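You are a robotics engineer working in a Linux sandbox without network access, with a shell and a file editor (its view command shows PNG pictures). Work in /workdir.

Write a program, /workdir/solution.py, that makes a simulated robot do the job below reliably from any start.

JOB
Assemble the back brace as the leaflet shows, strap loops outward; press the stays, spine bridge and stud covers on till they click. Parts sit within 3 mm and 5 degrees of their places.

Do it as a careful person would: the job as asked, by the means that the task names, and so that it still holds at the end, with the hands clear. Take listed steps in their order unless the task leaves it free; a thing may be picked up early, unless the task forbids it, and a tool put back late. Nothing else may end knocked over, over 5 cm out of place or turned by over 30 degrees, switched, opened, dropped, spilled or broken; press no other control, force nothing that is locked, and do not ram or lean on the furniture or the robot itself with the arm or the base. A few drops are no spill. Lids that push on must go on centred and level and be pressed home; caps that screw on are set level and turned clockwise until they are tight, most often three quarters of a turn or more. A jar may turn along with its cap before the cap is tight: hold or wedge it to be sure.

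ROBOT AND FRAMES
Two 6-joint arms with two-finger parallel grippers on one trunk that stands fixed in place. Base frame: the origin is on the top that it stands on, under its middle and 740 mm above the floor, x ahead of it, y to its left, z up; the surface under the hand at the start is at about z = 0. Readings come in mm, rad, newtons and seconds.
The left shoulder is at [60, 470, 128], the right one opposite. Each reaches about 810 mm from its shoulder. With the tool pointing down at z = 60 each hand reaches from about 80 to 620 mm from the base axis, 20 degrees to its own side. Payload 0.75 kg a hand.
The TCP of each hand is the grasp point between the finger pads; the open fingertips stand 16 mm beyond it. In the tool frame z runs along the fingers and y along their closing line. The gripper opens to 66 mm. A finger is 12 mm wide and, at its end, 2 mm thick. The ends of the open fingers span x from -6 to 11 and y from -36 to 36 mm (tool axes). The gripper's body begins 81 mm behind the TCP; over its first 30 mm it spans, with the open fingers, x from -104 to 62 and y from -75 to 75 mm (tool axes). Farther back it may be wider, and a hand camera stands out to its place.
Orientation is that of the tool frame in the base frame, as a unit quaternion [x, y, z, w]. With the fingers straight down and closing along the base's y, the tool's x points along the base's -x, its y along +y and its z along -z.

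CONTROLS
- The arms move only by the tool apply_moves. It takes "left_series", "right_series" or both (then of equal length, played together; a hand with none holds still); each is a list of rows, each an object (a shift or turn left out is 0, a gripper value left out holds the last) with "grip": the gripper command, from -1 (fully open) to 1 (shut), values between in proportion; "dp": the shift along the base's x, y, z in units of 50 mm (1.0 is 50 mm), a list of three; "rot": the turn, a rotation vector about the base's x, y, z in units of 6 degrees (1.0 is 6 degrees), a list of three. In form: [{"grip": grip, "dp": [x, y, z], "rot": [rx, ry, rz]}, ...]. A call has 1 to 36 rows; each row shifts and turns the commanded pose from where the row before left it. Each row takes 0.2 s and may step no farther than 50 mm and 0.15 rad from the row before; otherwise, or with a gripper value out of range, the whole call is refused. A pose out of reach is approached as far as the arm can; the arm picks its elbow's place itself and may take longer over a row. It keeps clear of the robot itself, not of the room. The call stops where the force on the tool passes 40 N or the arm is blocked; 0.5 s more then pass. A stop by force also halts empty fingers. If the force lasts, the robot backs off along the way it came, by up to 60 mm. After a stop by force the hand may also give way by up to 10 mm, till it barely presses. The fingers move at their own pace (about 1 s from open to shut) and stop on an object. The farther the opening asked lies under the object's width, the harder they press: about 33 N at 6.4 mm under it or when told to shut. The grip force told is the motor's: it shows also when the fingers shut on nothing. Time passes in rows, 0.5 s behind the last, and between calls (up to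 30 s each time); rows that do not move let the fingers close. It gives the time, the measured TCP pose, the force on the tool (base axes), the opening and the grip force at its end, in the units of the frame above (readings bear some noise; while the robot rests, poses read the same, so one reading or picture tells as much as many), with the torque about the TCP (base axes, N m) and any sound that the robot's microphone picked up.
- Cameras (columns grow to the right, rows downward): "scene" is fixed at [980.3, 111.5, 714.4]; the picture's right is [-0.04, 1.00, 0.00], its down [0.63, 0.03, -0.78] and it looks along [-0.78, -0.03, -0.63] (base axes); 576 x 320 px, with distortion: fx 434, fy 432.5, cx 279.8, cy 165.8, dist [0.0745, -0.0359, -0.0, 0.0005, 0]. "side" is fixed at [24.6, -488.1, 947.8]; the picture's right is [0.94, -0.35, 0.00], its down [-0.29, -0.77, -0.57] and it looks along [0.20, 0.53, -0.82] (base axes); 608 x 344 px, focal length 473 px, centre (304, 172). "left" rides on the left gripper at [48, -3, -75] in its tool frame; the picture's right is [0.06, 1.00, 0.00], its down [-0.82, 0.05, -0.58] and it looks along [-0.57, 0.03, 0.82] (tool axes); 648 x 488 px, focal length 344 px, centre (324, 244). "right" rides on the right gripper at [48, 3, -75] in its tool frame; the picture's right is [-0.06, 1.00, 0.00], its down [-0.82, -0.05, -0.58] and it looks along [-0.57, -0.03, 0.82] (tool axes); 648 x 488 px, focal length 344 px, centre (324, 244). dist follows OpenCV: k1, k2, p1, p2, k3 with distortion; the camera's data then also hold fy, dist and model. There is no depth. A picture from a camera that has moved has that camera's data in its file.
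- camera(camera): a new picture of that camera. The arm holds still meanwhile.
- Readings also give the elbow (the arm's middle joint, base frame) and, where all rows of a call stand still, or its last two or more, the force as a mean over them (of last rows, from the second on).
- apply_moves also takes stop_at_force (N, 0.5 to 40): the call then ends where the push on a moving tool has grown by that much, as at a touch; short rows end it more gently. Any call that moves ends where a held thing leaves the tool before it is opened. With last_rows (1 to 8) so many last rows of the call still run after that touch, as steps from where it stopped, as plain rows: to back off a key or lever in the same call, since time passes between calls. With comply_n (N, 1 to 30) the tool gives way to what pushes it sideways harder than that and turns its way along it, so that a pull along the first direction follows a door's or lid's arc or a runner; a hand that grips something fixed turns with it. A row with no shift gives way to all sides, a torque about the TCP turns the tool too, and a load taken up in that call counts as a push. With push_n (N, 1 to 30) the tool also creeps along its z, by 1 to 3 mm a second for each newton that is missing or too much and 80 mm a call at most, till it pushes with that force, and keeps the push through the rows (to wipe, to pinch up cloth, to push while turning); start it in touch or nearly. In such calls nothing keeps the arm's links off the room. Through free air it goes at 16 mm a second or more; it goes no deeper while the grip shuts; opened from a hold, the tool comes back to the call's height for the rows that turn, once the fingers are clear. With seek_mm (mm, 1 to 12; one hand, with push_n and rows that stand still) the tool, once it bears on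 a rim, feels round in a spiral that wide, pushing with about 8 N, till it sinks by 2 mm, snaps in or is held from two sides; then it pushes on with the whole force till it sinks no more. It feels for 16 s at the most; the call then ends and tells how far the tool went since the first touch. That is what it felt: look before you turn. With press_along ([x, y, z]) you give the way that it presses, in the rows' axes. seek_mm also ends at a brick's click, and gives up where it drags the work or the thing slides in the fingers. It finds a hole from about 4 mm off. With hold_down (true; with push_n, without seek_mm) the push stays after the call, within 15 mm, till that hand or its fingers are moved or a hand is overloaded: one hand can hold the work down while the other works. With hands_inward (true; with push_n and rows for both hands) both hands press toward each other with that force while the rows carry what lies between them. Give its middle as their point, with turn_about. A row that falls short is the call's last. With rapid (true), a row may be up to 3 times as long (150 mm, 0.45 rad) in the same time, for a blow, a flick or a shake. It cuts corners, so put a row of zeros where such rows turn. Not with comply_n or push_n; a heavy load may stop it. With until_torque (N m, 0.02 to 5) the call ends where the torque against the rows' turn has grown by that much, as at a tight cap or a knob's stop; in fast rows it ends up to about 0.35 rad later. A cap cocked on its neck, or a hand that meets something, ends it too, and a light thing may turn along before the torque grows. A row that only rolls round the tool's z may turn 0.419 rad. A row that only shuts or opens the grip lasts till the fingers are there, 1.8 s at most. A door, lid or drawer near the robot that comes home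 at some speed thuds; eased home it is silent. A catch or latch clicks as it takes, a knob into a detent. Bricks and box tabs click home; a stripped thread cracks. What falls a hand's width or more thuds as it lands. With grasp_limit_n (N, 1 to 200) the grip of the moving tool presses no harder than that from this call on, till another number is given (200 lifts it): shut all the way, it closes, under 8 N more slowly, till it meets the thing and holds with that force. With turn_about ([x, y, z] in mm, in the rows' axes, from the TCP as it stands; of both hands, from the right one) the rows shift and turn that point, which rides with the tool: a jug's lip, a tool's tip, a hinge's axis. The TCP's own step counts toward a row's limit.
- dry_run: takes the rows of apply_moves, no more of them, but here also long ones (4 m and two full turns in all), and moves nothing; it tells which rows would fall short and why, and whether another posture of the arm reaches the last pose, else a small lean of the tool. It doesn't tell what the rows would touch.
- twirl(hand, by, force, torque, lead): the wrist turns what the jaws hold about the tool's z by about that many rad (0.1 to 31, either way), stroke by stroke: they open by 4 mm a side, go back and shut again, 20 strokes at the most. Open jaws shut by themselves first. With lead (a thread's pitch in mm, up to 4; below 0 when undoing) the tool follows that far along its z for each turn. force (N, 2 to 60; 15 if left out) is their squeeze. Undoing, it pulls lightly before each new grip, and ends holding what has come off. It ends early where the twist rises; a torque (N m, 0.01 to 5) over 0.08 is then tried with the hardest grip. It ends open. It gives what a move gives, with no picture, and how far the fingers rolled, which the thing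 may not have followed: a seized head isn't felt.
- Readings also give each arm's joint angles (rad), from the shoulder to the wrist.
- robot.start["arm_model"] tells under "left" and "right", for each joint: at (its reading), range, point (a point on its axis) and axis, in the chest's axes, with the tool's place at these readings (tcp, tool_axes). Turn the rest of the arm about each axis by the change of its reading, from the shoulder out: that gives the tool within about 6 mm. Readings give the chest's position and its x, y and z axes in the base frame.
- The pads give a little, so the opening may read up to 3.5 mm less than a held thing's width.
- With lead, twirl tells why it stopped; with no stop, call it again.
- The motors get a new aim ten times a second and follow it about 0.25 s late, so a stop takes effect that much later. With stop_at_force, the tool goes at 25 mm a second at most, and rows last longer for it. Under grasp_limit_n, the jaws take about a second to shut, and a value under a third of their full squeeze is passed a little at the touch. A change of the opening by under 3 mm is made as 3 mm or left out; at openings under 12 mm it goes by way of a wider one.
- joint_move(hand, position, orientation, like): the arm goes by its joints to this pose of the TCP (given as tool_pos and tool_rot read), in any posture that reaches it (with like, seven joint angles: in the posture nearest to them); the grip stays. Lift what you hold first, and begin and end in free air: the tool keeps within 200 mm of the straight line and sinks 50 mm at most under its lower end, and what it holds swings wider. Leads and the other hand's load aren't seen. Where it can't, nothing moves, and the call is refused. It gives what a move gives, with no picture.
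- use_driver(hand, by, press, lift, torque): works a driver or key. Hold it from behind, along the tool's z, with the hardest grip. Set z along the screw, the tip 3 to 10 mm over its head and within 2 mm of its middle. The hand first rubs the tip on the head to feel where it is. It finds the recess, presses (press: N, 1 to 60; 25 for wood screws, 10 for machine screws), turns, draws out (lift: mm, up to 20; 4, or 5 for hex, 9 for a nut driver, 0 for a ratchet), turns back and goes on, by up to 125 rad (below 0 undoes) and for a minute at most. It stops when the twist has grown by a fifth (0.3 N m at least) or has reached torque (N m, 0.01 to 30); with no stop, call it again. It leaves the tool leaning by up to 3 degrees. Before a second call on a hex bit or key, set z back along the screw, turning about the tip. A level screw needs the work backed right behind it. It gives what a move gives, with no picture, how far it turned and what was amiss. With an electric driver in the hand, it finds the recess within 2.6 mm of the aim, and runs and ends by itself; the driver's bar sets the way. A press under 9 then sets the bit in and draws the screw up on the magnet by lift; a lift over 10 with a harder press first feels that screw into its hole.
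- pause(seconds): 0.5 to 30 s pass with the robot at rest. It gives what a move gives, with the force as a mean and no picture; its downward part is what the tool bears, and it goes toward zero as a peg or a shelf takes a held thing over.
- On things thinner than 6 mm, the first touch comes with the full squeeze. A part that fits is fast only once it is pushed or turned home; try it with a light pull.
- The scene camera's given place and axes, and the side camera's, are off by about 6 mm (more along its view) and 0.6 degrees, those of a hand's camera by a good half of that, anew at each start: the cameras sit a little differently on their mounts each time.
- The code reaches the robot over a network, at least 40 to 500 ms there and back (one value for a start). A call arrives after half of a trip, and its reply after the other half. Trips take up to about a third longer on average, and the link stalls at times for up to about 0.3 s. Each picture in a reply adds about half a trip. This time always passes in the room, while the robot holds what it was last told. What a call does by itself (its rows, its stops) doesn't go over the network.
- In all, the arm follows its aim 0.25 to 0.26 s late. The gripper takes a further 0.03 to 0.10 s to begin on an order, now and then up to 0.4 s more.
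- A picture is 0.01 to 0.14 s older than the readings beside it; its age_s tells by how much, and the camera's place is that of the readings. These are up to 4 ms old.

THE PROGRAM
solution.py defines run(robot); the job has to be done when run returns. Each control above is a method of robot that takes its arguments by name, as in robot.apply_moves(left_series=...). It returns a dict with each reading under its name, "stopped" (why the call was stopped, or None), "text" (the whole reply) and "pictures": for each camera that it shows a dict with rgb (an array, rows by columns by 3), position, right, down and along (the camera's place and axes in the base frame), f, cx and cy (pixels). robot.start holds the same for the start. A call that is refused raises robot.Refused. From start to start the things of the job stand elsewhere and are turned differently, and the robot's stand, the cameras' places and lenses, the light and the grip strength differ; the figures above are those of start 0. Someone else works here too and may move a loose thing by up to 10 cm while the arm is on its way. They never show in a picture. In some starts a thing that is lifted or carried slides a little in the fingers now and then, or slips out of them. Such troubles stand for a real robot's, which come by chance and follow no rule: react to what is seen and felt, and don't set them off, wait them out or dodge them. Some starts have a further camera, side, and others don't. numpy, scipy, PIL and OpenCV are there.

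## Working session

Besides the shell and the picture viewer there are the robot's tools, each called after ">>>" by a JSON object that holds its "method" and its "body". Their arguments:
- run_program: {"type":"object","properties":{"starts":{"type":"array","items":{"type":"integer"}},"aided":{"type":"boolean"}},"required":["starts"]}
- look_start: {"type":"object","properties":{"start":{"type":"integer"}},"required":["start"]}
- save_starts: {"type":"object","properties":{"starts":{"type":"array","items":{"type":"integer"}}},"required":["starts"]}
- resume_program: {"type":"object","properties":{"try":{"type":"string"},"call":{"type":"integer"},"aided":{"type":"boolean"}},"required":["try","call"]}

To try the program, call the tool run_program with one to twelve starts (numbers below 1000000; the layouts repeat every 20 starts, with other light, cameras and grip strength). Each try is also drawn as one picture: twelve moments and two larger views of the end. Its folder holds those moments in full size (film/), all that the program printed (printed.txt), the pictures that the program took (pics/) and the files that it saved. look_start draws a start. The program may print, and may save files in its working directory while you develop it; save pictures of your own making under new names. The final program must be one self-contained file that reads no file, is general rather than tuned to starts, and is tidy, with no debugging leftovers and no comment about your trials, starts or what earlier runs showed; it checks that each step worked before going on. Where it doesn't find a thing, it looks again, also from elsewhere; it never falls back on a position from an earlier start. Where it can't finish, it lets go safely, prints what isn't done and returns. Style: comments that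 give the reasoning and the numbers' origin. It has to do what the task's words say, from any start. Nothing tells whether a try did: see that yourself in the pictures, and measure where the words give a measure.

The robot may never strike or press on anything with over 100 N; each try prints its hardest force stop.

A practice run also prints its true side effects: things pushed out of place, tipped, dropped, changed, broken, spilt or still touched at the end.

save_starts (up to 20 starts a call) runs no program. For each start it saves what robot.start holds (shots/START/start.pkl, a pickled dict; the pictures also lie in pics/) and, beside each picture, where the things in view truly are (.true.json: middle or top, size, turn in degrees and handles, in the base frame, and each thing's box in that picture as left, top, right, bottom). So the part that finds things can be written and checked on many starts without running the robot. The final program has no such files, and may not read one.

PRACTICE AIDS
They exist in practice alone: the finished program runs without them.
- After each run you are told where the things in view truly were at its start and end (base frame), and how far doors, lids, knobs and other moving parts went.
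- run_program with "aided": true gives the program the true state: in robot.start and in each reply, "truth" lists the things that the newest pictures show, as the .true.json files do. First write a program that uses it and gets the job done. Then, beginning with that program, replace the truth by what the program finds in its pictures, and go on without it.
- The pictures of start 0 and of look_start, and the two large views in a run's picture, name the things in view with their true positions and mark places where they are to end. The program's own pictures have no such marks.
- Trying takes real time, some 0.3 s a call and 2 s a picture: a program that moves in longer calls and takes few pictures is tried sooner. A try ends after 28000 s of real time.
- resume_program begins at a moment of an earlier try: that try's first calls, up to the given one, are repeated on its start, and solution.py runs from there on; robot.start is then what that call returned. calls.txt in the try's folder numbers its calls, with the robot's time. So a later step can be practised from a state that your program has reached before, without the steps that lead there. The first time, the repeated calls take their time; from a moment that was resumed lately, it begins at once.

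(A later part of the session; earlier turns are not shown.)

```bash
cd /workdir && cat src/h_find.py src/c_parts.py
```

```text
# ----------------------------------------------------------------------------------------------
# Finding things that may lie anywhere.
# ----------------------------------------------------------------------------------------------

def dark_spots(view):
    """Where small round spots lie at the panel's height that hold less blue than their surroundings."""
    blue = np.log(view.smooth[..., 2] + 8)
    spots = []
    for size in (1.6, 2.6, 4.2):  # px; a vent is 5 to 16 px wide from 400 to 120 mm
        inner = cv2.GaussianBlur(blue, (0, 0), size * 0.6)
        ring = np.rint(circle(2.6 * size, corners=10)).astype(int)
        depth = np.min([np.roll(inner, (y, x), (0, 1)) for x, y in ring], 0) - inner
        rows, columns = np.nonzero((depth > 0.08) & (depth == cv2.dilate(depth, np.ones((7, 7)))) & view.free)
        spots += [(depth[r, c], c, r) for r, c in zip(rows, columns)]
    found = []
    for _, column, row in sorted(spots, reverse=True):
        point = view.on_plane([column, row], PANEL_TOP)
        if np.linalg.norm(point - view.camera[:3, 3]) < 520 and all(np.hypot(*(point[:2] - p)) > 6 for p in found):
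            found.append(point[:2])
    return np.array(found[:120]).reshape(-1, 2)


def similarity(model, seen):
    """Factor and origin that take points, given as complex numbers, onto others."""
    centred = model - model.mean()
    factor = np.vdot(centred, seen) / np.vdot(centred, centred)
    return factor, seen.mean() - factor * model.mean()


def panel_guesses(view):
    """Camera poses in the world frame under which the panel's two rows of vents meet such spots."""
    spots = dark_spots(view) @ [1, 1j]
    vents = VENTS @ [1, 1j]
    ranked = {}
    for a, b in itertools.permutations(spots, 2):
        if abs(abs(b - a) / 32 - 1) > 0.14:  # a tilt of some degrees changes the scale so much
            continue
        for first in vents[:5]:
            scale, centre = (b - a) / 32, a - first * (b - a) / 32
            for limit in (6, 4, 3):
                distance = np.abs(spots - (centre + scale * vents)[:, None])
                met = distance.min(1) < limit
                if met.sum() < 6:
                    break
                scale, centre = similarity(vents[met], spots[distance.argmin(1)[met]])
            else:
                if min(met[:7].sum(), met[7:].sum()) >= 2:
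                    key = (round(centre.real / 8), round(centre.imag / 8), round(np.angle(scale) / 0.3))
                    ranked[key] = met.sum(), VENTS[met], spots[distance.argmin(1)[met]]
    guesses = []
    for _, model, seen in sorted(ranked.values(), key=lambda entry: -entry[0])[:5]:
        pixels = view.project(np.c_[seen.real, seen.imag, np.full(len(seen), PANEL_TOP)])
        lens = np.array([[view.f, 0, view.centre[0]], [0, view.f, view.centre[1]], [0, 0, 1]])
        for sign in (1, -1):  # the vents look the same from either end
            points = np.c_[sign * model, np.full(len(model), PANEL_TOP)]
            scale, centre = similarity(sign * model @ [1, 1j], seen)
            rough = inv(view.camera) @ level(centre.real, centre.imag, 0, np.angle(scale))
            turn, shift = cv2.solvePnPRefineLM(points, pixels, lens, None, rotvec(rough[:3, :3]), rough[:3, 3].copy())
            guesses.append(inv(pose(shift.ravel(), rot(turn))))
    return guesses


def find_panel(view):
    """The panel's fit in a view of an arm that is not yet calibrated, and the camera's pose."""
    best = None
    for camera in panel_guesses(view):
        if np.linalg.norm(camera[2, :3] - view.camera[2, :3]) > 12 * DEG:
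            continue
        fit, camera = view.arm.sight(view, guess=(camera, spread(1, 1, 4, 1.5, 1.5, 1)))
        if fit.seen > 120 and fit.support > 0.65 and (best is None or fit.support > best[0].support):
            best = fit, camera
    return best


ALIKE = np.array([9, 9, 2, 0.04, 0.04, 9])  # poses that differ by less lead a fit to the same end
CELL = 2.0  # mm; the thinnest part is seven cells wide


def seen_from_above(views, z):
    """The views laid onto the plane at that height, each cell from the view that is most nearly
    above it: the cells' places, their colours' logarithms, and that view's number (or -1)."""
    points = np.stack(np.meshgrid(*(np.arange(0, n, CELL) for n in MAP_CELLS), z, indexing="ij"), -1)[:, :, 0]
    points[..., :2] += MAP_CORNER
    steepest, source = np.full(points.shape[:2], 0.45), np.full(points.shape[:2], -1)
    colours = np.full(points.shape, 150, np.float32)
    for number, view in enumerate(views):
        pixels, sight = view.project(points), unit(points - view.camera[:3, 3])
        better = view.shows(pixels) & (sight @ view.camera[:3, 2] > 0.3) & (-sight[..., 2] > steepest)
        colours[better], steepest[better], source[better] = view.colours(pixels)[better], -sight[better, 2], number
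    return points, np.log(colours + 8), source


def tinted(logs, tint):
    """Measures in which each colour stands out from board, table and panel.  They are differences
    of logarithms, so that the light's strength and cast only add a constant."""
    red, green, blue = np.moveaxis(logs, -1, 0)
    return {PURPLE: (red + blue) / 2 - green, ORANGE: red - blue, WHITE: 2 * logs.min(-1) - logs.max(-1),
            DARK: -logs.max(-1) - np.maximum(red - green, 0)}[tint]


def coloured(views, part):
    """Whether the part's top has its colour, since mere edges may be those of what lies under its
    place.  Stays, pulleys and caps stand out from a picture's median by over 0.4, the broad parts,
    which glare, by over 0.3; the board's label, which has a stay's outline, by 0.2."""
    ring = apply(part.pose, np.c_[circle(0.36) * part.kind.size[:2], np.full(24, part.kind.size[2])])
    values = []
    for view in views:
        pixels = view.project(ring)
        usual = np.median(tinted(np.log(view.smooth[::8, ::8] + 8), part.kind.tint)[view.free[::8, ::8]])
        values += list(tinted(np.log(view.colours(pixels) + 8), part.kind.tint)[view.shows(pixels)] - usual)
    return bool(values) and np.median(values) > (0.2 if part.kind.size[1] > 30 else 0.3)


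def find_basket(views):
    """A rectangle round the green basket at the height of its rim, or None.  Its far end is seldom
    in the views, so it is taken to reach 50 mm farther than it is seen."""
    points, logs, _ = seen_from_above(views, BASKET_HEIGHT)
    green = (tinted(logs, PURPLE) < -0.45).astype(np.uint8)  # the basket has about -0.9, the table -0.15
    green = cv2.morphologyEx(green, cv2.MORPH_OPEN, np.ones((2, 2), np.uint8))
    count, labels, stats, _ = cv2.connectedComponentsWithStats(cv2.dilate(green, np.ones((9, 9), np.uint8)))
    if count < 2 or stats[1:, cv2.CC_STAT_AREA].max() < 1000:
        return None
    inside = points[(labels == 1 + stats[1:, cv2.CC_STAT_AREA].argmax()) & (green > 0), :2]
    (x0, y0), (x1, y1) = inside.min(0) - CELL / 2, inside.max(0) + CELL / 2
    return rectangle(x0, x1 + 50, y0, y1)


def likeness(values, kind):
    """For each cell, how well the part's outline parts its colour from that around it (the
    difference of the means over the scatter), at the best yaw; and that yaw."""
    length, width, _ = kind.size
    values = cv2.medianBlur(values - np.median(values), 5)  # wipes out pins, holes, rails and thin shadows
    reach = int(np.hypot(length, width) / 2 / CELL) + 6
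    x, y = np.mgrid[-reach:reach + 1, -reach:reach + 1] * CELL
    best, yaws = np.zeros_like(values), np.zeros_like(values)
    for yaw in np.arange(0, np.pi, 5 * DEG) if kind.turns else [0]:
        along, across = x * np.cos(yaw) + y * np.sin(yaw), y * np.cos(yaw) - x * np.sin(yaw)
        out = np.maximum(np.abs(along) - length / 2, np.abs(across) - width / 2)  # mm outside its outline
        if not kind.turns:
            out = np.hypot(x, y) - width / 2
        moments = []
        for zone in (out < -2, (out > 4) & (out < 9)):
            mean, square = (cv2.filter2D(v, -1, zone.astype(np.float32) / zone.sum()) for v in (values, values ** 2))
            moments += [mean, np.maximum(square - mean ** 2, 0)]
        score = (moments[0] - moments[2]) / np.sqrt(moments[1] + moments[3] + 0.01)
        yaws[score > best] = yaw
        best = np.maximum(best, score)
    return best, yaws


def doubt(T, sigmas, pivot=None):
    """Covariance of the pose T from standard deviations along and about its own axes."""
    lever = shifting(T[:3, 3] if pivot is None else pivot, T[:3, 3]) @ np.kron(np.eye(2), T[:3, :3])
    return lever @ spread(*sigmas) @ lever.T


def fit_lying(views, kind, x, y, yaw, ground, others, shift=3.0, turn=3.0, before=None):
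    """Fits a part that lies at about that place.  What it rests on gives its height and tilt better
    than a picture can; next to an edge there are several ways for it to lie, and each is tried, as
    is the pose that it had before.  A tilted pose is freer to fit by chance and has to fit better."""
    def among(T, poses):
        return any(np.abs(gap(T, other) / ALIKE).max() < 1 for other in poses)

    before, guesses, fits = [] if before is None else [before], [], []
    rests = [pose((-dx, -dy, 0)) @ resting(kind, x + dx, y + dy, yaw, ground)
             for dx, dy in ((0, 0), (4, 0), (-4, 0), (0, 4), (0, -4))]
    for T in rests + before:
        if not among(T, guesses):
            guesses.append(T)
            free = 1 if tilt_of(T) < 0.01 else 3 if tilt_of(T) < 0.2 else 20
            sigmas = shift, shift, 0.5 * free ** 0.5, 0.4 * free, 0.4 * free, turn
            fit = Fit(views, kind.shape, T, doubt(T, sigmas), others)
            fits.append((fit.support - 0.03 * np.log(free) + 0.1 * among(T, before), fit))
    return max(fits, key=lambda entry: entry[0])[1]


def fit_stance(views, kind, x, y, yaw, ground, others, **options):
    """Fits a part as it is thought to lie, and if that leaves doubt, in all its stances.  Of so many
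    fits one may do well by chance, so it has to do clearly better.  Returns its kind and the fit."""
    flips = (0,) if "before" in options else kind.flips
    best = max((fit_lying(views, kind, x, y, yaw + flip, ground, others, **options) for flip in flips),
               key=lambda fit: fit.balance)
    fits = [((best.balance + 0.1 * best.count) * best.quality, kind, best)]
    for stance in kind.stances:
        if kind.upright.turns:
            angles = [yaw + flip for flip in stance.flips if stance.shape is not kind.shape]
        elif best.support > 0.9:
            angles = []
        else:  # a round part that has tipped over may point anywhere
            angles = np.arange(0, 360 / stance.turns, 30) * DEG if stance.turns else [0]
        for angle in angles:
            fit = fit_lying(views, stance, x, y, angle, ground, others, turn=3.0 if kind.upright.turns else 10.0)
            if fit.good and fit.support > 0.65:
                fits.append((fit.balance * fit.quality, stance, fit))
    return max(fits, key=lambda entry: entry[0])[1:]


def nearest(views, point):
    """Four views give a part from enough sides, and the farther ones add little."""
    return sorted(views, key=lambda view: np.linalg.norm(view.camera[:3, 3] - point))[:4]


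def around(parts, point):
    """The bodies that could hide something at that point."""
    return [(PANEL, np.eye(4))] + [part.body for part in parts if np.linalg.norm(part.pose[:3, 3] - point) < 150]


def covered(points, part):
    """Which points lie over or under the part, give or take 4 mm."""
    return (np.abs(apply(inv(part.pose), points)[..., :2]) < np.array(part.kind.size[:2]) / 2 + 4).all(-1)


def mistaken(part, known, clear):
    """Whether what was taken for a part is only one of the known ones, seen again.  That it lies on
    top of one of its colour is believed only of a clear fit."""
    return any(other.kind.tint == part.kind.tint and covered(part.pose[:3, 3], other)
               and part.pose[2, 3] < other.top + (-3 if clear else 1)
               and (not part.kind.upright.turns or abs(part.pose[:3, 0] @ other.pose[:3, 1]) < 0.25) for other in known)


def seek_strip(view, part, T):
    """Notes it if a stay at pose T shows its metal strip, which is 7 mm wide.  Under the hand, which
    it mirrors, the strip differs from its borders by over 20 grey levels; shading makes about 10."""
    if part.plain and not part.kind.turned:
        half = part.kind.size[0] / 2 - 10
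        x, y = np.meshgrid(np.arange(-half, half), [-4.4, -2.4, 4.4, 2.4])
        pixels = view.project(apply(T, np.stack([x, y, np.full_like(x, STAY_HEIGHT)], -1)))
        colours = view.colours(pixels) * view.shows(pixels).all(0)[:, None]
        left, right = (cv2.blur(colours[i + 1] - colours[i], (1, 9)) for i in (0, 2))
        part.plain = (left * right).max() < 15 ** 2


def fit_propped(views, kind, T, eye, others):
    """Fits a part that was seen from the eye to lie as at T, but may be propped up on anything: that
    shifts its ends along the lines of sight."""
    ray = unit(T[:3, 3] - eye)
    side = unit(np.cross(ray, T[:3, 0]))
    sightline = pose(T[:3, 3], np.c_[np.cross(side, ray), side, ray])
    fit = Fit(views, kind.shape, T, doubt(sightline, (3, 3, 10, 12, 10, 3)), others)
    return Fit(views, kind.shape, fit.pose, doubt(fit.pose, (2, 2, 2, 5, 3, 2)), others)


class Search:
    """Finds a loose part for each of the wanted kinds, besides the known parts.  Suspects are the
    spots at which a part was thought to be but could not be taken."""

    HEIGHT = 15.0  # about the middle of the heights at which parts lie

    def __init__(self, views, wanted, known, suspects):
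        self.views, self.wanted, self.known, self.suspects = views, list(wanted), known, suspects
        self.found, self.doubtful = [], []

    def admits(self, kind, fit):
        part = Part(kind, fit.pose)
        return (kind.upright in self.wanted and not mistaken(part, self.known + self.found, fit.quality > 0.7)
                and coloured(nearest(self.views, part.pose[:3, 3]), part))

    def take(self, kind, fit):
        self.found.append(Part(kind, fit.pose))
        self.wanted.remove(kind.upright)

    def offer(self, kind, fit, likely=True):
        """Takes a clear fit at once.  The others have to wait till nothing better has turned up."""
        if fit.good and self.admits(kind, fit):
            letdowns = sum(np.linalg.norm(spot - fit.pose[:3, 3]) < 12 for spot in self.suspects)
            if (likely or fit.balance > 200) and fit.quality > 0.6 and not letdowns:
                self.take(kind, fit)
            else:
                self.doubtful.append((max(fit.balance, 1) / 2 ** letdowns, kind, fit))

    def examine(self, kind, point, yaw, view, ground):
        """The kind and fit that best suit what the view shows at that point."""
        views, others = nearest(self.views, point), around(self.known + self.found, point)
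        middle = resting(kind, *point[:2], yaw, ground)[2, 3] + kind.size[2] / 2
        x, y, _ = view.on_plane(view.project(point), middle)
< truncated lines 276-290 >
... kind in set(self.wanted):
            scores[kind], yaws[kind] = likeness(tinted(logs, kind.tint), kind)
            scores[kind][(source < 0) | barred[cells(points)] | (np.abs(points[..., 1]) > 560)] = 0
        struck = []
        for _ in range(70):
            for part in self.known + self.found:  # another may lie on it, but that is looked into last
                if part not in struck:
                    struck.append(part)
                    on_top = covered(points, part) & (ground[cells(points)] < part.top + 1)
                    for kind, score in scores.items():
                        score[on_top & (kind.tint == part.kind.tint)] *= 0.45
            first = max(self.wanted, key=lambda kind: scores[kind].max(), default=None)
            if first is None or scores[first].max() < 0.5:
                break
            distance = np.linalg.norm(points - points.reshape(-1, 3)[scores[first].argmax()], axis=-1)
            options = []
            # A short part also suits one end of a longer one of its colour, so they are fitted side by side.
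            for kind in {kind for kind in self.wanted if kind.tint == first.tint and kind.size[0] >= first.size[0]}:
                near = scores[kind] * (distance <= min((kind.size[0] - first.size[0]) / 2, 25))
                cell = np.unravel_index(near.argmax(), near.shape)
                if near[cell] > 0.5:
                    options.append(self.examine(kind, points[cell], yaws[kind][cell], self.views[source[cell]], ground))
                    self_debug(options[-1][0], points[cell], near[cell], options[-1][1], self)  #DEBUG
            best = max(options, key=lambda option: (option[1].good, option[1].balance))
            self.offer(*best, likely=scores[first].max() > 1.6)
            scores[first][distance < 6 + first.size[0] / 6] = 0
        for _, kind, fit in sorted(self.doubtful, key=lambda entry: -entry[0]):
            if self.admits(kind, fit):
                self.take(kind, fit)


def self_debug(*a): pass  #DEBUG


# ----------------------------------------------------------------------------------------------
# The kit.  Sizes were measured in close pictures of the hand cameras.  The world frame has its
# origin on the table under the panel's post, with x along the spine toward the panel's longer end.
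# ----------------------------------------------------------------------------------------------

BOARD_TOP, RAIL_TOP, PANEL_TOP = 9.0, 17.0, 13.0
BEVEL = 0.45  # by so much the edges that are seen lie inside the faces that touch
BOARD = rectangle(-195, 125, -392, 392)
STUD_X, STUD_Y, STUD_HEIGHT = 60.0, 90.0, 26.0
POST_HEIGHT, POCKET_HEIGHT = 17.0, 5.5
PIN_X, PIN_TOP = 31.0, 14.2
STAY_HEIGHT, CARRIER_HEIGHT, COVER_HEIGHT = 8.0, 5.0, 14.0
VENTS = np.array([[16.0 * i, y] for y in (-32, 32) for i in range(-3, 4)])
# A tumbled part is taken at a lean one way and set down at a lean the other way.  The camera stays
# 15 mm off the table at 50 degrees, the housing on the other side at 35; the part falls the last 5.
TURNING = ((0, 50 * DEG), (np.pi, -35 * DEG))  # yaw and pitch
QUARTER = 85 * DEG
POCKETS = {168: 16.0, 128: 48.0}  # a stay's length, and how far off the spine it belongs


def mirrored(half, radii):
    """A rounded outline from the corners on its -y side."""
    return rounded(half + [(x, -y) for x, y in half[::-1]], radii + radii[::-1])


PANEL_OUTLINE = mirrored([(-98, -39.5), (-82, -112), (78, -112), (112.4, -33.7)], [30, 16, 16, 30])


def panel_shape():
    shape = Shape()
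    shape.rim(PANEL_OUTLINE, PANEL_TOP - BEVEL, GREY, crease=BRIGHT)
    for x, y in VENTS:
        shape.rim(circle(2.83, x, y, 12), PANEL_TOP - BEVEL, WHITE, hole=True)
    for x, y in itertools.product((-STUD_X, STUD_X), (-STUD_Y, STUD_Y)):
        shape.prism(circle(4, x, y, 12), PANEL_TOP, PANEL_TOP + STUD_HEIGHT, None)
    shape.prism(rectangle(-4, 4, -4, 4), PANEL_TOP, PANEL_TOP + POST_HEIGHT, None)
    return shape.finish()


def jig_shape():
    """What else a finger could land on: the board, its rails and stops, the panel and its pockets."""
    shape = Shape()
    shape.prism(BOARD, 0, BOARD_TOP, None)
    shape.prism(PANEL_OUTLINE, 0, PANEL_TOP, None)
    for side in (-1, 1):
        for x in (25 - 45, 25 + 45) if side > 0 else (25 - 58, 25 + 58):
            shape.prism(rectangle(x - 4, x + 4, side * 146, side * 380), 0, RAIL_TOP, None)
        shape.prism(rectangle(-175, -135, side * 34, side * 42), 0, RAIL_TOP, None)
        shape.prism(rectangle(7 + side * 105, 7 + side * 114, -25, 25), 0, PANEL_TOP + 1, None)
        for x in (-50, 45):
            shape.prism(rectangle(x - 13, x + 13, side * 112, side * 121), 0, PANEL_TOP + 1, None)
        for (length, y), end in itertools.product(POCKETS.items(), (-1, 1)):
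            for start, left, right in ((-14, -10, -8), (-14, 8, 10), (1, -10, 10)):
                wall = rectangle(end * (length / 2 + start), end * (length / 2 + 3), side * y + left, side * y + right)
                shape.prism(wall, 0, PANEL_TOP + POCKET_HEIGHT, None)
    return shape


def stay_shape(length, width=14.0, height=STAY_HEIGHT):
    """A white bar with its edges rounded by 1.8 mm; its lit top ends halfway round them."""
    def outline(inset):
        return rectangle(inset - length / 2, length / 2 - inset, inset - width / 2, width / 2 - inset)

    shape = Shape()
    rings = [(height - 1.8 * (1 - np.sin(a)), outline(1.8 * (1 - np.cos(a)))) for a in np.linspace(0, np.pi / 2, 4)]
    shape.loft([(0, outline(0))] + rings, WHITE, upright=False, foot=False)
    shape.rim(outline(0.4), height - 0.6, UNSEEN, crease=BRIGHT)
    return shape.finish(swell=0.3)


def bridge_shape():
    shape = Shape()
    shape.prism(mirrored([(-57.9, -11.9), (-4.2, -17.9), (4.2, -17.9), (57.9, -11.9)], [6, 0, 0, 6]),
                BEVEL, 9 - BEVEL, PURPLE)
    shape.rim(rectangle(-4.4, 4.4, -4.4, 4.4), 9 - BEVEL, BRIGHT, hole=True)
    return shape.finish(swell=0.1)


def carrier_shape():
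    """The strap loop is on the +y side."""
    shape, top = Shape(), CARRIER_HEIGHT - 0.3
    shape.prism(rectangle(-72.9, 72.9, -17.85, 17.85), BEVEL, top, DARK, crease=BRIGHT)
    shape.prism(rectangle(-26, 26, 28.05, 33.9), 1.05, 4.3, DARK)
    for end in (-1, 1):
        shape.rim(circle(4.5, end * STUD_X, 0, 16), top, EITHER, crease=BRIGHT, hole=True)
        shape.prism(rectangle(*sorted((end * 26, end * 31.9)), 17.85, 33.9), 1.05, 4.3, DARK)
    for x in (-PIN_X, 0, PIN_X):
        shape.prism(circle(2.9, x, 0, 12), top, PIN_TOP - 1, None)
        shape.rim(circle(2.3, x, 0, 12), PIN_TOP - 0.1, BRIGHT)
    return shape.finish(swell=0.1)


def pulley_shape():
    """Two thin flanges with the groove between them."""
    shape = Shape()
    for z in (0, 7.1):
        shape.prism(circle(11, corners=32), z, z + 0.8, ORANGE, upright=False)
    shape.prism(circle(8.5), 0.1, 7.8, None)
    shape.rim(circle(3.76, corners=16), 7.9, BRIGHT, hole=True)
    return shape.finish(swell=0.1)


def cover_shape():
    """A roof over the pulleys between two blocks."""
    shape, top = Shape(), COVER_HEIGHT - BEVEL
    shape.prism(rectangle(-47, 47, -17.8, 17.8), 10.25, top, PURPLE)
    for end in (-1, 1):
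        shape.prism(rectangle(*sorted((end * 47, end * 72.8)), -17.8, 17.8), BEVEL, top, PURPLE)
        shape.rim(circle(4.5, end * STUD_X, 0, 16), top, BRIGHT, hole=True)
    return shape.finish(swell=0.1)


def cap_shape(upside_down=False):
    shape, rings = Shape(), [(0.2, 8.9), (9.1, 8.9), (11.25, 7)]
    if upside_down:
        rings = [(11.5 - z, radius) for z, radius in rings[::-1]]
        shape.rim(circle(4.5, corners=16), rings[-1][0], BRIGHT, hole=True)
    shape.loft([(z, circle(radius, corners=32)) for z, radius in rings], DARK, crease=EITHER)
    return shape.finish(swell=0.1)


class Kind:
    """A part in one of the ways in which it can lie.

    size: length, width and height of the plain body.  tint: its colour.  turns: how often it looks
    the same in a full turn (0 if round).  grips: where the fingers may take it, as x and the width
    there.  depths: how far above its underside the fingertips may be, the best first.  entry: how
    far above its place it first meets pocket, post, stud or pin."""

    def __init__(self, name, shape, size, tint, turns, grips, depths, entry=0.0, clicks=False):
        self.name, self.shape, self.size, self.tint, self.turns = name, shape, size, tint, turns
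        self.grips, self.depths, self.entry, self.clicks = grips, depths, entry, clicks
        self.axis = None if turns else Z  # about which it is round
        self.flips = (0, np.pi) if turns == 1 else (0,)  # the yaws that differ for the same long axis
        self.upright, self.stances = self, [self]  # the stances are those that differ in shape
        self.turned, self.release = None, None  # see tumbled
        self.flipped = None  # the same part upside down, if it is a long one

    def tumbled(self, shape, size, turns, grips, depths, release):
        """The same part lying otherwise.  Set down in the pose `release`, it comes to lie at the
        origin as this kind does."""
        kind = Kind(self.name, shape, size, self.tint, turns, grips, depths)
        kind.upright, kind.stances, kind.turned, kind.release = self.upright, self.stances, self, release
        if shape is not self.shape:
            self.stances.append(kind)
        return kind

    def add_quarter_turn(self, shape, size, turns, depths):
        """A round part that a quarter turn about y makes lie as this kind does."""
        kind = self.tumbled(shape, size, turns, self.grips, depths, shape.tipped(Y * QUARTER))
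        kind.axis = X if turns else Z
        return kind

    def add_on_edge(self, shape):
        """A long part that stands on a narrow side.  Leaning by over 30 degrees, it falls flat."""
        length, width, height = self.size
        release = pose(Y * width / 3) @ shape.tipped(X * 42 * DEG)
        grips = [(x, height) for x, _ in self.grips]
        self.tumbled(shape, (length, height, width), 2, grips, (width - 5.5,), release)

    def add_upside_down(self, shape, grips, depth):
        """A long part that is taken by the last of the grips, stood on its far end and laid over."""
        length, width, _ = self.size
        release = pose(-X * length / 2) @ shape.tipped(Y * QUARTER)
        size = length, width, shape.hull[:, 2].max()
        self.flipped = self.tumbled(shape, size, self.turns, grips, (depth,), release)

    def spun_like(self, T, like):
        """T, and for a round part spun about its axis till it is nearest to the other pose."""
        if self.axis is None:
            return T
        spin, middle = rotvec(T[:3, :3].T @ like[:3, :3]) @ self.axis, pose(Z * self.size[2] / 2)
        return T @ middle @ pose(axes=rot(self.axis * spin)) @ inv(middle)

    def alike(self, T):
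        """The poses in which it looks as it does at T."""
        T, count = self.spun_like(T, level(0, 0, 0, yaw_of(T))), self.turns or 24
        return [T @ level(0, 0, 0, 2 * np.pi * i / count) for i in range(count)]

    def misfit(self, T, place):
        """How far the worst corner of the underside lies beside and above where it belongs."""
        off = inv(place) @ T
        askew = wrap(yaw_of(off), 2 * np.pi / self.turns) if self.turns else 0
        off = off @ level(0, 0, 0, askew - yaw_of(off))
        corners = np.c_[rectangle(-0.5, 0.5, -0.5, 0.5) * self.size[:2], np.zeros(4)]
        shifts = apply(off, corners) - corners
        return np.hypot(*shifts[:, :2].T).max(), shifts[:, 2].max()


def grips_along(offsets, width):
    return [(x, width) for offset in offsets for x in sorted({offset, -offset}, reverse=True)]


PANEL, JIG = panel_shape(), jig_shape()
LONG_STAY = Kind("long stay", stay_shape(168), (168, 14, STAY_HEIGHT), WHITE, turns=2,
                 grips=grips_along((0, 22, 36, 48, 60, 72), 14), depths=(2.5, 4.8), entry=POCKET_HEIGHT, clicks=True)
SHORT_STAY = Kind("short stay", stay_shape(128), (128, 14, STAY_HEIGHT), WHITE, turns=2,
                  grips=grips_along((0, 15, 30, 42, 54), 14), depths=(2.5, 4.8), entry=POCKET_HEIGHT, clicks=True)
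BRIDGE = Kind("spine bridge", bridge_shape(), (115, 31, 9), PURPLE, turns=2,
              grips=[(0, 36), (30, 31), (-30, 31)], depths=(2.5, 5.5), entry=POST_HEIGHT - STAY_HEIGHT, clicks=True)
CARRIER = Kind("pulley carrier", carrier_shape(), (146, 36, CARRIER_HEIGHT), DARK, turns=1,
               grips=grips_along((42, 50, 63), 36), depths=(-1.0, 1.5), entry=STUD_HEIGHT)
PULLEY = Kind("pulley", pulley_shape(), (22, 22, 8), ORANGE, turns=0,
              grips=[(0, 22)], depths=(2.0, 4.0), entry=PIN_TOP - CARRIER_HEIGHT)
COVER = Kind("pulley cover", cover_shape(), (146, 36, COVER_HEIGHT), PURPLE, turns=2,
             grips=grips_along((0, 25, 53, 65), 36), depths=(5.0, 8.5), entry=STUD_HEIGHT - CARRIER_HEIGHT)
CAP = Kind("stud cover", cap_shape(), (18, 18, 11.5), DARK, turns=0,
           grips=[(0, 18)], depths=(3.0, 6.0), entry=STUD_HEIGHT - CARRIER_HEIGHT - COVER_HEIGHT, clicks=True)

# Parts do not always lie as they go on, least of all after a fall.
CAP_ON_SIDE = CAP.add_quarter_turn(cap_shape(upside_down=True).turned(Y * 90 * DEG), (11.5, 18, 18), 1, (3.5, 7.5))
CAP_ON_SIDE.add_quarter_turn(cap_shape(upside_down=True), CAP.size, 0, (2.0, 6.0))
PULLEY.add_quarter_turn(PULLEY.shape.turned(Y * 90 * DEG), (8, 22, 22), 2, (6.0, 9.5))
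for stay in (LONG_STAY, SHORT_STAY):
    stay.add_on_edge(stay_shape(stay.size[0], STAY_HEIGHT, 14))
    stay.add_upside_down(stay.shape, stay.grips + [(16 - stay.size[0] / 2, 14)], 1.5)
CARRIER.add_upside_down(CARRIER.shape.turned(Y * np.pi), CARRIER.grips + [(-57, 36)], 6.0)
COVER.add_upside_down(COVER.shape.turned(Y * np.pi), [(57, 36), (-57, 36)], 3.0)

# The leaflet's steps in their order, each with its part's place; a carrier's loop points away from the spine.
SIDES = (1, -1)
ON_CARRIER = PANEL_TOP + CARRIER_HEIGHT
STEPS = ([(LONG_STAY, level(0, side * POCKETS[168], PANEL_TOP)) for side in SIDES]
         + [(SHORT_STAY, level(0, side * POCKETS[128], PANEL_TOP)) for side in SIDES]
         + [(BRIDGE, level(0, 0, PANEL_TOP + STAY_HEIGHT, np.pi / 2))]
         + [(CARRIER, level(0, side * STUD_Y, PANEL_TOP, (1 - side) * np.pi / 2)) for side in SIDES]
         + [(PULLEY, level(x, side * STUD_Y, ON_CARRIER)) for side in SIDES for x in (PIN_X, 0, -PIN_X)]
         + [(COVER, level(0, side * STUD_Y, ON_CARRIER)) for side in SIDES]
         + [(CAP, level(x, side * STUD_Y, ON_CARRIER + COVER_HEIGHT)) for side in SIDES for x in (STUD_X, -STUD_X)])


class Part:
    """One of the things on the table, where it is thought to be."""

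    def __init__(self, kind, T):
        self.kind, self.pose = kind, T
        self.plain = kind.tint == WHITE  # a stay is so till the metal strip on its top has been seen

    @property
    def body(self):
        return self.kind.shape, self.pose

    @property
    def top(self):
        return self.pose[2, 3] + self.kind.size[2]
```

```bash
cd /workdir && cat src/f_arm.py
```

```text
# ----------------------------------------------------------------------------------------------
# An arm: its kinematics, what its readings get wrong, and moves that allow for its friction.
# ----------------------------------------------------------------------------------------------

DOWN = np.diag([-1.0, 1.0, -1.0])  # fingers straight down, closing along y
FULL_OPENING = 66.0
WRIST_FOLD, WRIST_REACH = 215.0, 566.0  # shoulder to wrist; the controller gives about 180 to 575
MAST_BERTH = 85.0  # the mast's radius of 22, half the wrist's width of 90, and some room
HOVER = 70.0  # fingertips' height for a close look; the studs reach 39 mm
RUN_IN = 26.0  # mm that Arm.settle needs above its target
ROW_SHIFT, ROW_TURN = 35.0, 0.135  # below the 50 mm and 0.15 rad that a row may step
# A moving joint trails its command by its friction over its stiffness, and all rest a little off
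# it for their weight (rad, shoulder to wrist; read off slow sweeps to and fro).
FRICTION = np.array([4.5, 11.5, 7.0, 4.0, 2.5, 5.0]) / 1000
STIFFNESS = np.array([43, 265, 227, 10.4, 37, 10.4]) * 1000  # N mm for each rad
DROOP = np.array([0.0, 0.039, 0.033, 0.1, 0.05, 0.0]) / 1000  # rad for each mm of the gripper's lever


class Trouble(Exception):
    """A step went wrong in a way that a fresh look and another try may mend."""


def orthonormal(columns):
    left, _, right = np.linalg.svd(np.transpose(columns))
    return left @ right


def leaning(yaw=0.0, pitch=0.0):
    """Tool axes, turned by yaw from DOWN, with the fingertips swung away from the camera by pitch."""
    return rot(Z * yaw) @ rot(-Y * pitch) @ DOWN


def turning(axes, points, about):
    """The step of a pose at `about` for a unit turn round each axis: one column each."""
    return np.vstack([np.cross(axes, about - points).T, np.transpose(axes)])


def shifting(pivot, about):
    """Turns a step of a body about the pivot into the same step about another point."""
    return np.c_[np.eye(6, 3), turning(np.eye(3), pivot, about)]


class Chain:
    """The six joints as robot.start["arm_model"] gives them."""

    def __init__(self, model, chest):
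        self.used = [i for i, (low, high) in enumerate(model["range"]) if low < high]
        self.at, self.range, self.points, self.axes = (
            np.array(model[key], float)[self.used] for key in ("at", "range", "point", "axis"))
        self.points, self.axes = self.points + chest, unit(self.axes)
        self.tool = pose(np.add(model["tcp"], chest), orthonormal(model["tool_axes"]))
        self.shoulder = self.points[1]
        self.wrist = apply(inv(self.tool), self.points[4])

    def forward(self, joints):
        """The tool's pose, and each joint's axis and a point on it."""
        T, axes, points = np.eye(4), np.empty((6, 3)), np.empty((6, 3))
        for i, (axis, point) in enumerate(zip(self.axes, self.points)):
            axes[i], points[i] = T[:3, :3] @ axis, apply(T, point)
            turn = rot(axis * (joints[i] - self.at[i]))
            T = T @ pose(point - turn @ point, turn)
        return T @ self.tool, axes, points

    def inverse(self, target, joints):
        """Newton's method from the given joints on."""
        for _ in range(40):
            T, axes, points = self.forward(joints)
            step = np.linalg.solve(turning(axes, points, T[:3, 3]), gap(target, T))
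            largest = np.abs(step).max()
            joints = joints + step * min(1, 0.4 / max(largest, 1e-9))
            if largest < 1e-4:
                return joints
        raise Trouble("the arm cannot reach where it has to go")

    def stretch(self, target):
        """The distance from shoulder to wrist at that pose."""
        return np.linalg.norm(apply(target, self.wrist) - self.shoulder)

    def posture(self, target):
        """The joints that reach the pose with the elbow up."""
        out, now = apply(target, self.wrist) - self.shoulder, self.points[4] - self.shoulder
        swing = wrap(np.arctan2(out[1], out[0]) - np.arctan2(now[1], now[0]))
        joints = self.at + np.eye(6)[0] * swing * self.axes[0, 2]
        T, axes, _ = self.forward(joints)
        joints[5] += wrap(yaw_of(target) - yaw_of(T)) * np.sign(axes[5, 2])
        joints = self.inverse(target, joints)
        joints[5] = wrap(joints[5])
        return joints

    def within(self, joints, margin):
        return ((joints > self.range[:, 0] + margin) & (joints < self.range[:, 1] - margin)).all()

    def reaches(self, target):
        """Whether the pose can be planned for, with enough to spare for corrections."""
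        out = (apply(target, self.wrist) - self.shoulder)[:2]
        # The mast stands at the origin, and the arm's links pass over the line from shoulder to wrist.
        berth = np.linalg.norm(self.shoulder[:2] + out * np.clip(-self.shoulder[:2] @ out / (out @ out), 0, 1))
        if berth > MAST_BERTH and WRIST_FOLD < self.stretch(target) <= WRIST_REACH + 4:
            with contextlib.suppress(Trouble):
                joints = self.posture(target)
                return self.within(joints, 0.12) and joints[4] > 0.5  # a straight wrist steers badly
        return False


class Arm:
    """Poses are true ones, in the frame in which the panel is located, unless they are called read."""

    # Unknown at the start: the joints' zeros (the robot's data give 2 to 6 degrees in all), where
    # the arm stands from the panel, and what the fingers leave open about the camera's mount.
    PRIOR = np.diag(1 / np.r_[(np.array([0.1, 1.5, 1.5, 3.0, 2.5, 3.0]) * DEG) ** 2,
                              np.diag(spread(40, 40, 6, 0.4, 0.4, 6)), np.diag(spread(0.4, 0.4, 0.6, 0.2, 0.2, 0.2))])
    UNEXPLAINED = spread(0.2, 0.2, 0.2, 0.06, 0.06, 0.06)  # of the camera's pose, once these are known

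    def __init__(self, robot, hand):
        self.robot, self.hand = robot, hand
        self.side = 1 if hand == "left" else -1
        start = robot.start
        self.chain = Chain(start["arm_model"][hand], np.array(start["chest position"]))
        self.base = np.eye(4)  # the robot's base frame in the world frame, roughly
        self.errors, self.covariance = np.zeros(18), np.linalg.inv(self.PRIOR)
        self.sightings = []
        self.clicks = 0
        self.astray = False  # whether the commanded pose is another than the rows add up to
        self.joints = self.chain.at
        self.note(start)
        self.find_mount(start["pictures"].get(hand) or robot.camera(camera=hand)["pictures"][hand])
        self.drift, self.friction = np.zeros(6), FRICTION
        self.take_aim()

    # Readings and their errors.

    def call(self, control, **arguments):
        try:
            reply = getattr(self.robot, control)(**arguments)
        except self.robot.Refused as refusal:
            raise Trouble(f"the robot refused: {refusal}") from None
        self.clicks += any(sound in str(reply.get("heard")) for sound in ("snap", "click"))
        self.astray |= "out of reach" in reply["text"]
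        if self.hand + "_tool_pos" in reply:
            self.note(reply)
        return reply

    def note(self, reply):
        """The joints are told to a thousandth of a rad only, so they are worked back from the pose."""
        read = pose(reply[self.hand + "_tool_pos"], Rotation.from_quat(reply[self.hand + "_tool_rot"]).as_matrix())
        self.joints = self.chain.inverse(read, np.array(reply[self.hand + "_joint angles"])[self.chain.used])
        self.opening = reply[self.hand + "_grip_width"]
        self.force = np.array(reply[self.hand + "_force"])
        self.reply = reply  #DEBUG

    def stand(self):
        """The robot's base frame as this arm's sightings place it."""
        shoulder = pose(self.chain.shoulder)
        return nudged(self.base @ shoulder, self.errors[6:12]) @ inv(shoulder)

    def tool(self, joints=None):
        """The tool's pose at those readings, else at the latest."""
        return self.stand() @ self.chain.forward((self.joints if joints is None else joints) + self.errors[:6])[0]

    def rates(self, joints, about):
        """The step of a pose that rides with the tool at `about`, for a unit turn of each joint."""
        _, axes, points = self.chain.forward(joints + self.errors[:6])
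        stand = self.stand()
        return turning(axes @ stand[:3, :3].T, apply(stand, points), about)

    def solve(self, target, near=None):
        """The readings at which the tool truly has that pose."""
        target = inv(self.stand()) @ target
        joints = self.chain.posture(target) if near is None else self.chain.inverse(target, near + self.errors[:6])
        return joints - self.errors[:6]

    def reaches(self, target):
        return self.chain.reaches(inv(self.stand()) @ target)

    def stretch(self, target):
        return self.chain.stretch(inv(self.stand()) @ target)

    def shoulder(self):
        return apply(self.stand(), self.chain.shoulder)

    def overhead(self, T, height):
        """T with the fingertips at least that high, drawn toward the shoulder if the reach demands it."""
        T = raised(T, max(height - apply(T, TIP)[2], 0))
        inward = unit((self.shoulder() - T[:3, 3]) * [1, 1, 0])
        for _ in range(100):
            if self.stretch(T) <= WRIST_REACH + 4:
                break
            T = pose(2 * inward) @ T
        return T

    def hover(self, tool):
        """Where to look from before going to that pose.  Drawn back along its own axis, a leaning
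        hand keeps the spot in the picture."""
        height = max(HOVER - apply(tool, TIP)[2], RUN_IN)
        return self.overhead(tool @ pose(Z * height / min(tool[2, 2], -0.6)), HOVER)

    # The camera.

    def find_mount(self, picture):
        """The camera's true pose on the gripper, from where it sees the fingers."""
        camera = pose(picture["position"], orthonormal([picture[key] for key in ("right", "down", "along")]))
        self.read_mount = inv(self.chain.forward(self.joints)[0]) @ camera
        guess = inv(self.read_mount)
        lever = shifting(np.zeros(3), guess[:3, 3])
        fit = Fit([View(picture, np.eye(4))], finger_shape(self.opening), guess,
                  lever @ spread(2.2, 2.2, 4.5, 0.35, 0.35, 0.35) @ lever.T)
        self.finger_mount = inv(fit.pose)

    def camera(self, joints):
        """The camera's pose, and its step for each of the unknown errors."""
        tool = self.tool(joints)
        camera = tool @ nudged(self.finger_mount, self.errors[12:])
        about = camera[:3, 3]
        stand = shifting(self.shoulder(), about)
        return camera, np.c_[self.rates(joints, about), stand, np.kron(np.eye(2), tool[:3, :3])]

    def look(self):
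        """A new view.  The camera's place as it is told leads back to the joints' readings."""
        picture = self.call("camera", camera=self.hand)["pictures"][self.hand]
        camera = pose(picture["position"], orthonormal([picture[key] for key in ("right", "down", "along")]))
        joints = self.chain.inverse(camera @ inv(self.read_mount), self.joints)
        view = View(picture, self.camera(joints)[0])
        view.arm, view.joints, view.opening = self, joints, self.opening
        view.free = free_of_fingers(view, self.finger_mount, self.opening)
        return view

    def sight(self, view, guess=None):
        """Fits the panel to a view.  Returns the fit and the camera's pose that it implies.
        A guess is a camera pose and its covariance about the world's origin."""
        camera, rates = self.camera(view.joints)
        if guess is None:
            lever = shifting(camera[:3, 3], np.zeros(3))
            guess = camera, lever @ (rates @ self.covariance @ rates.T + 2 * self.UNEXPLAINED) @ lever.T
        view.camera = guess[0]
        fit = Fit([view], PANEL, np.eye(4), guess[1])
        view.camera = camera
        return fit, inv(fit.pose) @ guess[0]

    def learn(self, view, fit, camera):
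        """Adds a sighting and solves for the errors again, from all sightings so far."""
        lever = shifting(camera[:3, 3], np.zeros(3))
        information = lever.T @ fit.information @ lever
        information = np.linalg.solve(np.eye(6) + information @ self.UNEXPLAINED, information)
        self.sightings.append((view.joints, camera, information))
        for iteration in range(4):
            normal, pull = self.PRIOR.copy(), -self.PRIOR @ self.errors
            for joints, seen, information in self.sightings:
                expected, rates = self.camera(joints)
                miss = gap(seen, expected)
                # A sighting that disagrees with the rest loses weight, once it has had its say.
                weight = 1 if seen is camera and iteration < 2 else 1 / (1 + miss @ information @ miss / 20)
                normal += weight * rates.T @ information @ rates
                pull += weight * rates.T @ information @ miss
            self.covariance = np.linalg.inv(normal)
            self.errors = self.errors + self.covariance @ pull
        view.camera = self.camera(view.joints)[0]

    # Moving.

    def sag(self, joints):
        """How far each joint rests off its command, for the weight that hangs from it."""
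        return self.drift - DROOP * self.rates(joints, apply(self.tool(joints), -120 * Z))[2]

    def take_aim(self):
        """Rows count from the commanded pose, which is unknown at the start and after a row has been
        stopped or has fallen short.  A move by joints to where the arm stands anyway sets it."""
        self.astray = False
        self.command = self.joints - self.sag(self.joints)
        self.aim = self.chain.forward(self.command)[0]
        like = np.zeros(7)
        like[self.chain.used] = self.command
        with contextlib.suppress(Trouble):  # the aim is then some mm out, which the drift takes up
            self.call("joint_move", hand=self.hand, position=list(self.aim[:3, 3]), like=list(like),
                      orientation=list(Rotation.from_matrix(self.aim[:3, :3]).as_quat()))

    def rows(self, rows):
        return self.call("apply_moves", **{self.hand + "_series": rows})

    def send(self, commands, opening=None, rest=1, shift=ROW_SHIFT):
        """Takes the commanded joints through the given ones, in rows of at most `shift` mm, and ends
        with `rest` rows that stand still."""
        rows = []
        for command in commands:
            change, pace = command - self.command, 0
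            for joints in np.linspace(self.command, command, 5):
                T, axes, points = self.chain.forward(joints)
                step = turning(axes, points, T[:3, 3]) @ change
                pace = max(pace, np.linalg.norm(step[:3]) / shift, np.linalg.norm(step[3:]) / ROW_TURN)
            count = int(max(pace, np.abs(change).max() / ROW_TURN)) + 1
            for joints in np.linspace(self.command, command, count + 1)[1:]:
                aim = self.chain.forward(joints)[0]
                step = gap(aim, self.aim)
                rows.append({"dp": list(step[:3] / 50), "rot": list(step[3:] / (6 * DEG))})
                self.aim = aim
            self.command = command
        rows += [{} for _ in range(rest)]
        if opening is not None:
            rows[0]["grip"] = 1 - 2 * opening / FULL_OPENING
        for first in range(0, len(rows), 36):
            stopped = self.rows(rows[first:first + 36])["stopped"]
            if stopped:
                self.back_off(f"was stopped: {stopped}")
        # An overload can also reset the commanded pose without a word.  The arm is then far from where
        # it should be, although it bears much less than the 22 N that it takes to bend it by 25 mm.
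        lag = np.linalg.norm(gap(self.tool(self.command + self.sag(self.command)), self.tool())[:3])
        self.debug_lag(lag)  #DEBUG
        if lag > 25 and np.linalg.norm(self.force) < 10:
            self.back_off("is not where it was sent")

    def back_off(self, reason):
        self.rows([{"dp": [0, 0, 0.3]}] * 2 + [{}])  # a move by joints has to begin in free air
        self.take_aim()
        raise Trouble(f"the {self.hand} arm {reason}")

    def follow(self, path, **options):
        """Takes the readings through the given joints: each command leads by its joint's friction."""
        commands, before = [], self.joints
        for joints in path:
            went, before = joints - before, joints
            commands.append(joints - self.sag(joints) + self.friction * np.clip(went / (0.3 * FRICTION), -1, 1))
        self.send(commands, **options)
        # What is left of a miss after a clear move is learnt as drift and friction, a little at a time.
        miss = np.clip(self.joints - path[-1], -0.008, 0.008) * (np.abs(went) > 2 * FRICTION)
        self.drift = self.drift + 0.15 * miss
        self.friction = np.clip(self.friction - 0.1 * miss * np.sign(went), FRICTION / 2, FRICTION * 2)

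    def straight(self, target, pitch=20.0):
        """Joints along the straight line from the tool to the target."""
        start, path = self.tool(), [self.joints]
        step = gap(target, start)
        count = int(np.linalg.norm(step[:3]) / pitch) + 1
        for share in np.arange(1, count + 1) / count:
            path.append(self.solve(nudged(start, step * share), path[-1]))
        return path[1:]

    def slide(self, target, **options):
        self.follow(self.straight(target), **options)

    def miss(self, target, point):
        """What a point of the tool still lacks to its place in the target pose."""
        return apply(target, point) - apply(self.tool(), point)

    def sink(self, depth, target=None, point=TIP, gain=0.5):
        """A short step down, steering a point of the tool toward its place in the target pose.

        Going down keeps shoulder, elbow and wrist sliding, so they follow small corrections; the
        controller scatters their aims by half a millimetre, hence the gain.  The other joints
        stand still, and are taken across their play only where they are out."""
        now = self.tool()
        rates = self.rates(self.joints, apply(now, point))
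        across = unit(rates[:3, 0])
        miss = np.zeros(3) if target is None else self.miss(target, point) * [1, 1, 0]
        shift = gain * (miss - across * (miss @ across)) - Z * depth
        change = np.linalg.solve(rates, np.r_[shift, 0, 0, 0])
        command = self.command + change
        turns = np.zeros(6)
        if abs(miss @ across) > 0.25:
            turns[0] = miss @ across / np.linalg.norm(rates[:3, 0])
        yaw = 0 if target is None else gap(target, now)[5] - turns[0] * rates[5, 0]
        if abs(yaw) > 0.25 * DEG:
            turns[5] = yaw / rates[5, 5]
        still = [0, 3, 5]
        turns += change * (np.abs(change) > 0.001)
        command[still] = (self.joints - self.sag(self.joints) + turns + 0.8 * self.friction * np.sign(turns))[still]
        self.send([command], shift=2.0)

    def settle(self, target, point=TIP, steps=4):
        """Comes down on the target in steps of 2.5 mm."""
        final = self.solve(target, self.joints)
        above = self.solve(raised(target, 2.5 * steps), final)
        self.follow([self.solve(raised(target, 2.5 * steps + 14), above)], rest=0)
        self.follow([above], shift=6.0)
        for left in range(steps, 0, -1):
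            self.sink(max(1.6, -self.miss(target, point)[2] / left), target, point, 0.8 if left == steps else 0.5)
            if self.miss(target, point)[2] > -0.8:
                break
        return self.miss(target, point)

    def lower(self, target, point=TIP, entry=0.0, stop=0.0):
        """Comes down to `stop` mm above the target, or till something bears about 5 N (the arm gives
        0.9 N for each mm that it lags), and returns the height that is left.  Below the entry the
        work guides the hand, so it is steered no longer."""
        self.settle(raised(target, entry + 3), point)
        lag, height = 0.0, -self.miss(target, point)[2]
        while height > stop + 0.6 and lag < (5.5 if self.force[2] > 3.5 else 9):
            guided = height < entry - 3.5
            depth = np.clip(height - stop, 2, 4) if guided and lag < 1.5 else 2.0
            self.sink(depth, None if guided else target, point)
            before, height = height, -self.miss(target, point)[2]
            lag = max(lag + depth - (before - height), 0)
            self.debug_trace(self.miss(target, point))  #DEBUG
        return height

    def relax(self):
        """Takes back whatever the arm bears on."""
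        self.follow([self.joints], shift=8.0)

    def jaws(self, opening):
        self.rows([{"grip": 1 - 2 * opening / FULL_OPENING}])

    def push(self, joints, force):
        """Bears straight down at those joints' pose.  The arm is a spring that is softer in some
        directions than in others, so each joint is commanded past them by its own share."""
        torques = -force * self.rates(joints, apply(self.tool(joints), TIP))[2]
        self.send([joints - self.sag(joints) + torques / STIFFNESS], shift=4.0)

    def press(self, forces):
        """Bears down with these forces in turn till something clicks.  A push that is not straight
        does not get the work home, and a stretched arm is so stiff along its length that a millimetre
        makes 8 N; so wherever the fingertips stray, the next push aims back.  From 30 N on it also
        rocks a little, which frees both the work and the joints' friction."""
        start = aim = self.tool()
        joints, short = self.joints, 0.0
        rock = unit(np.cross(self.rates(joints, start[:3, 3])[:3, 0], Z))
        for force in forces:
            if self.clicks:
                break
            rock = -rock
            joints = self.solve(pose(rock * (force >= 30)) @ aim, joints)
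            self.push(joints, force + short)
            short = np.clip(short + 0.6 * (force - self.force[2]), -8, 8)
            aim = pose(0.7 * self.miss(start, TIP) * [1, 1, 0]) @ aim
            self.debug_trace(np.r_[self.force.round(), self.miss(start, TIP)])  #DEBUG
```

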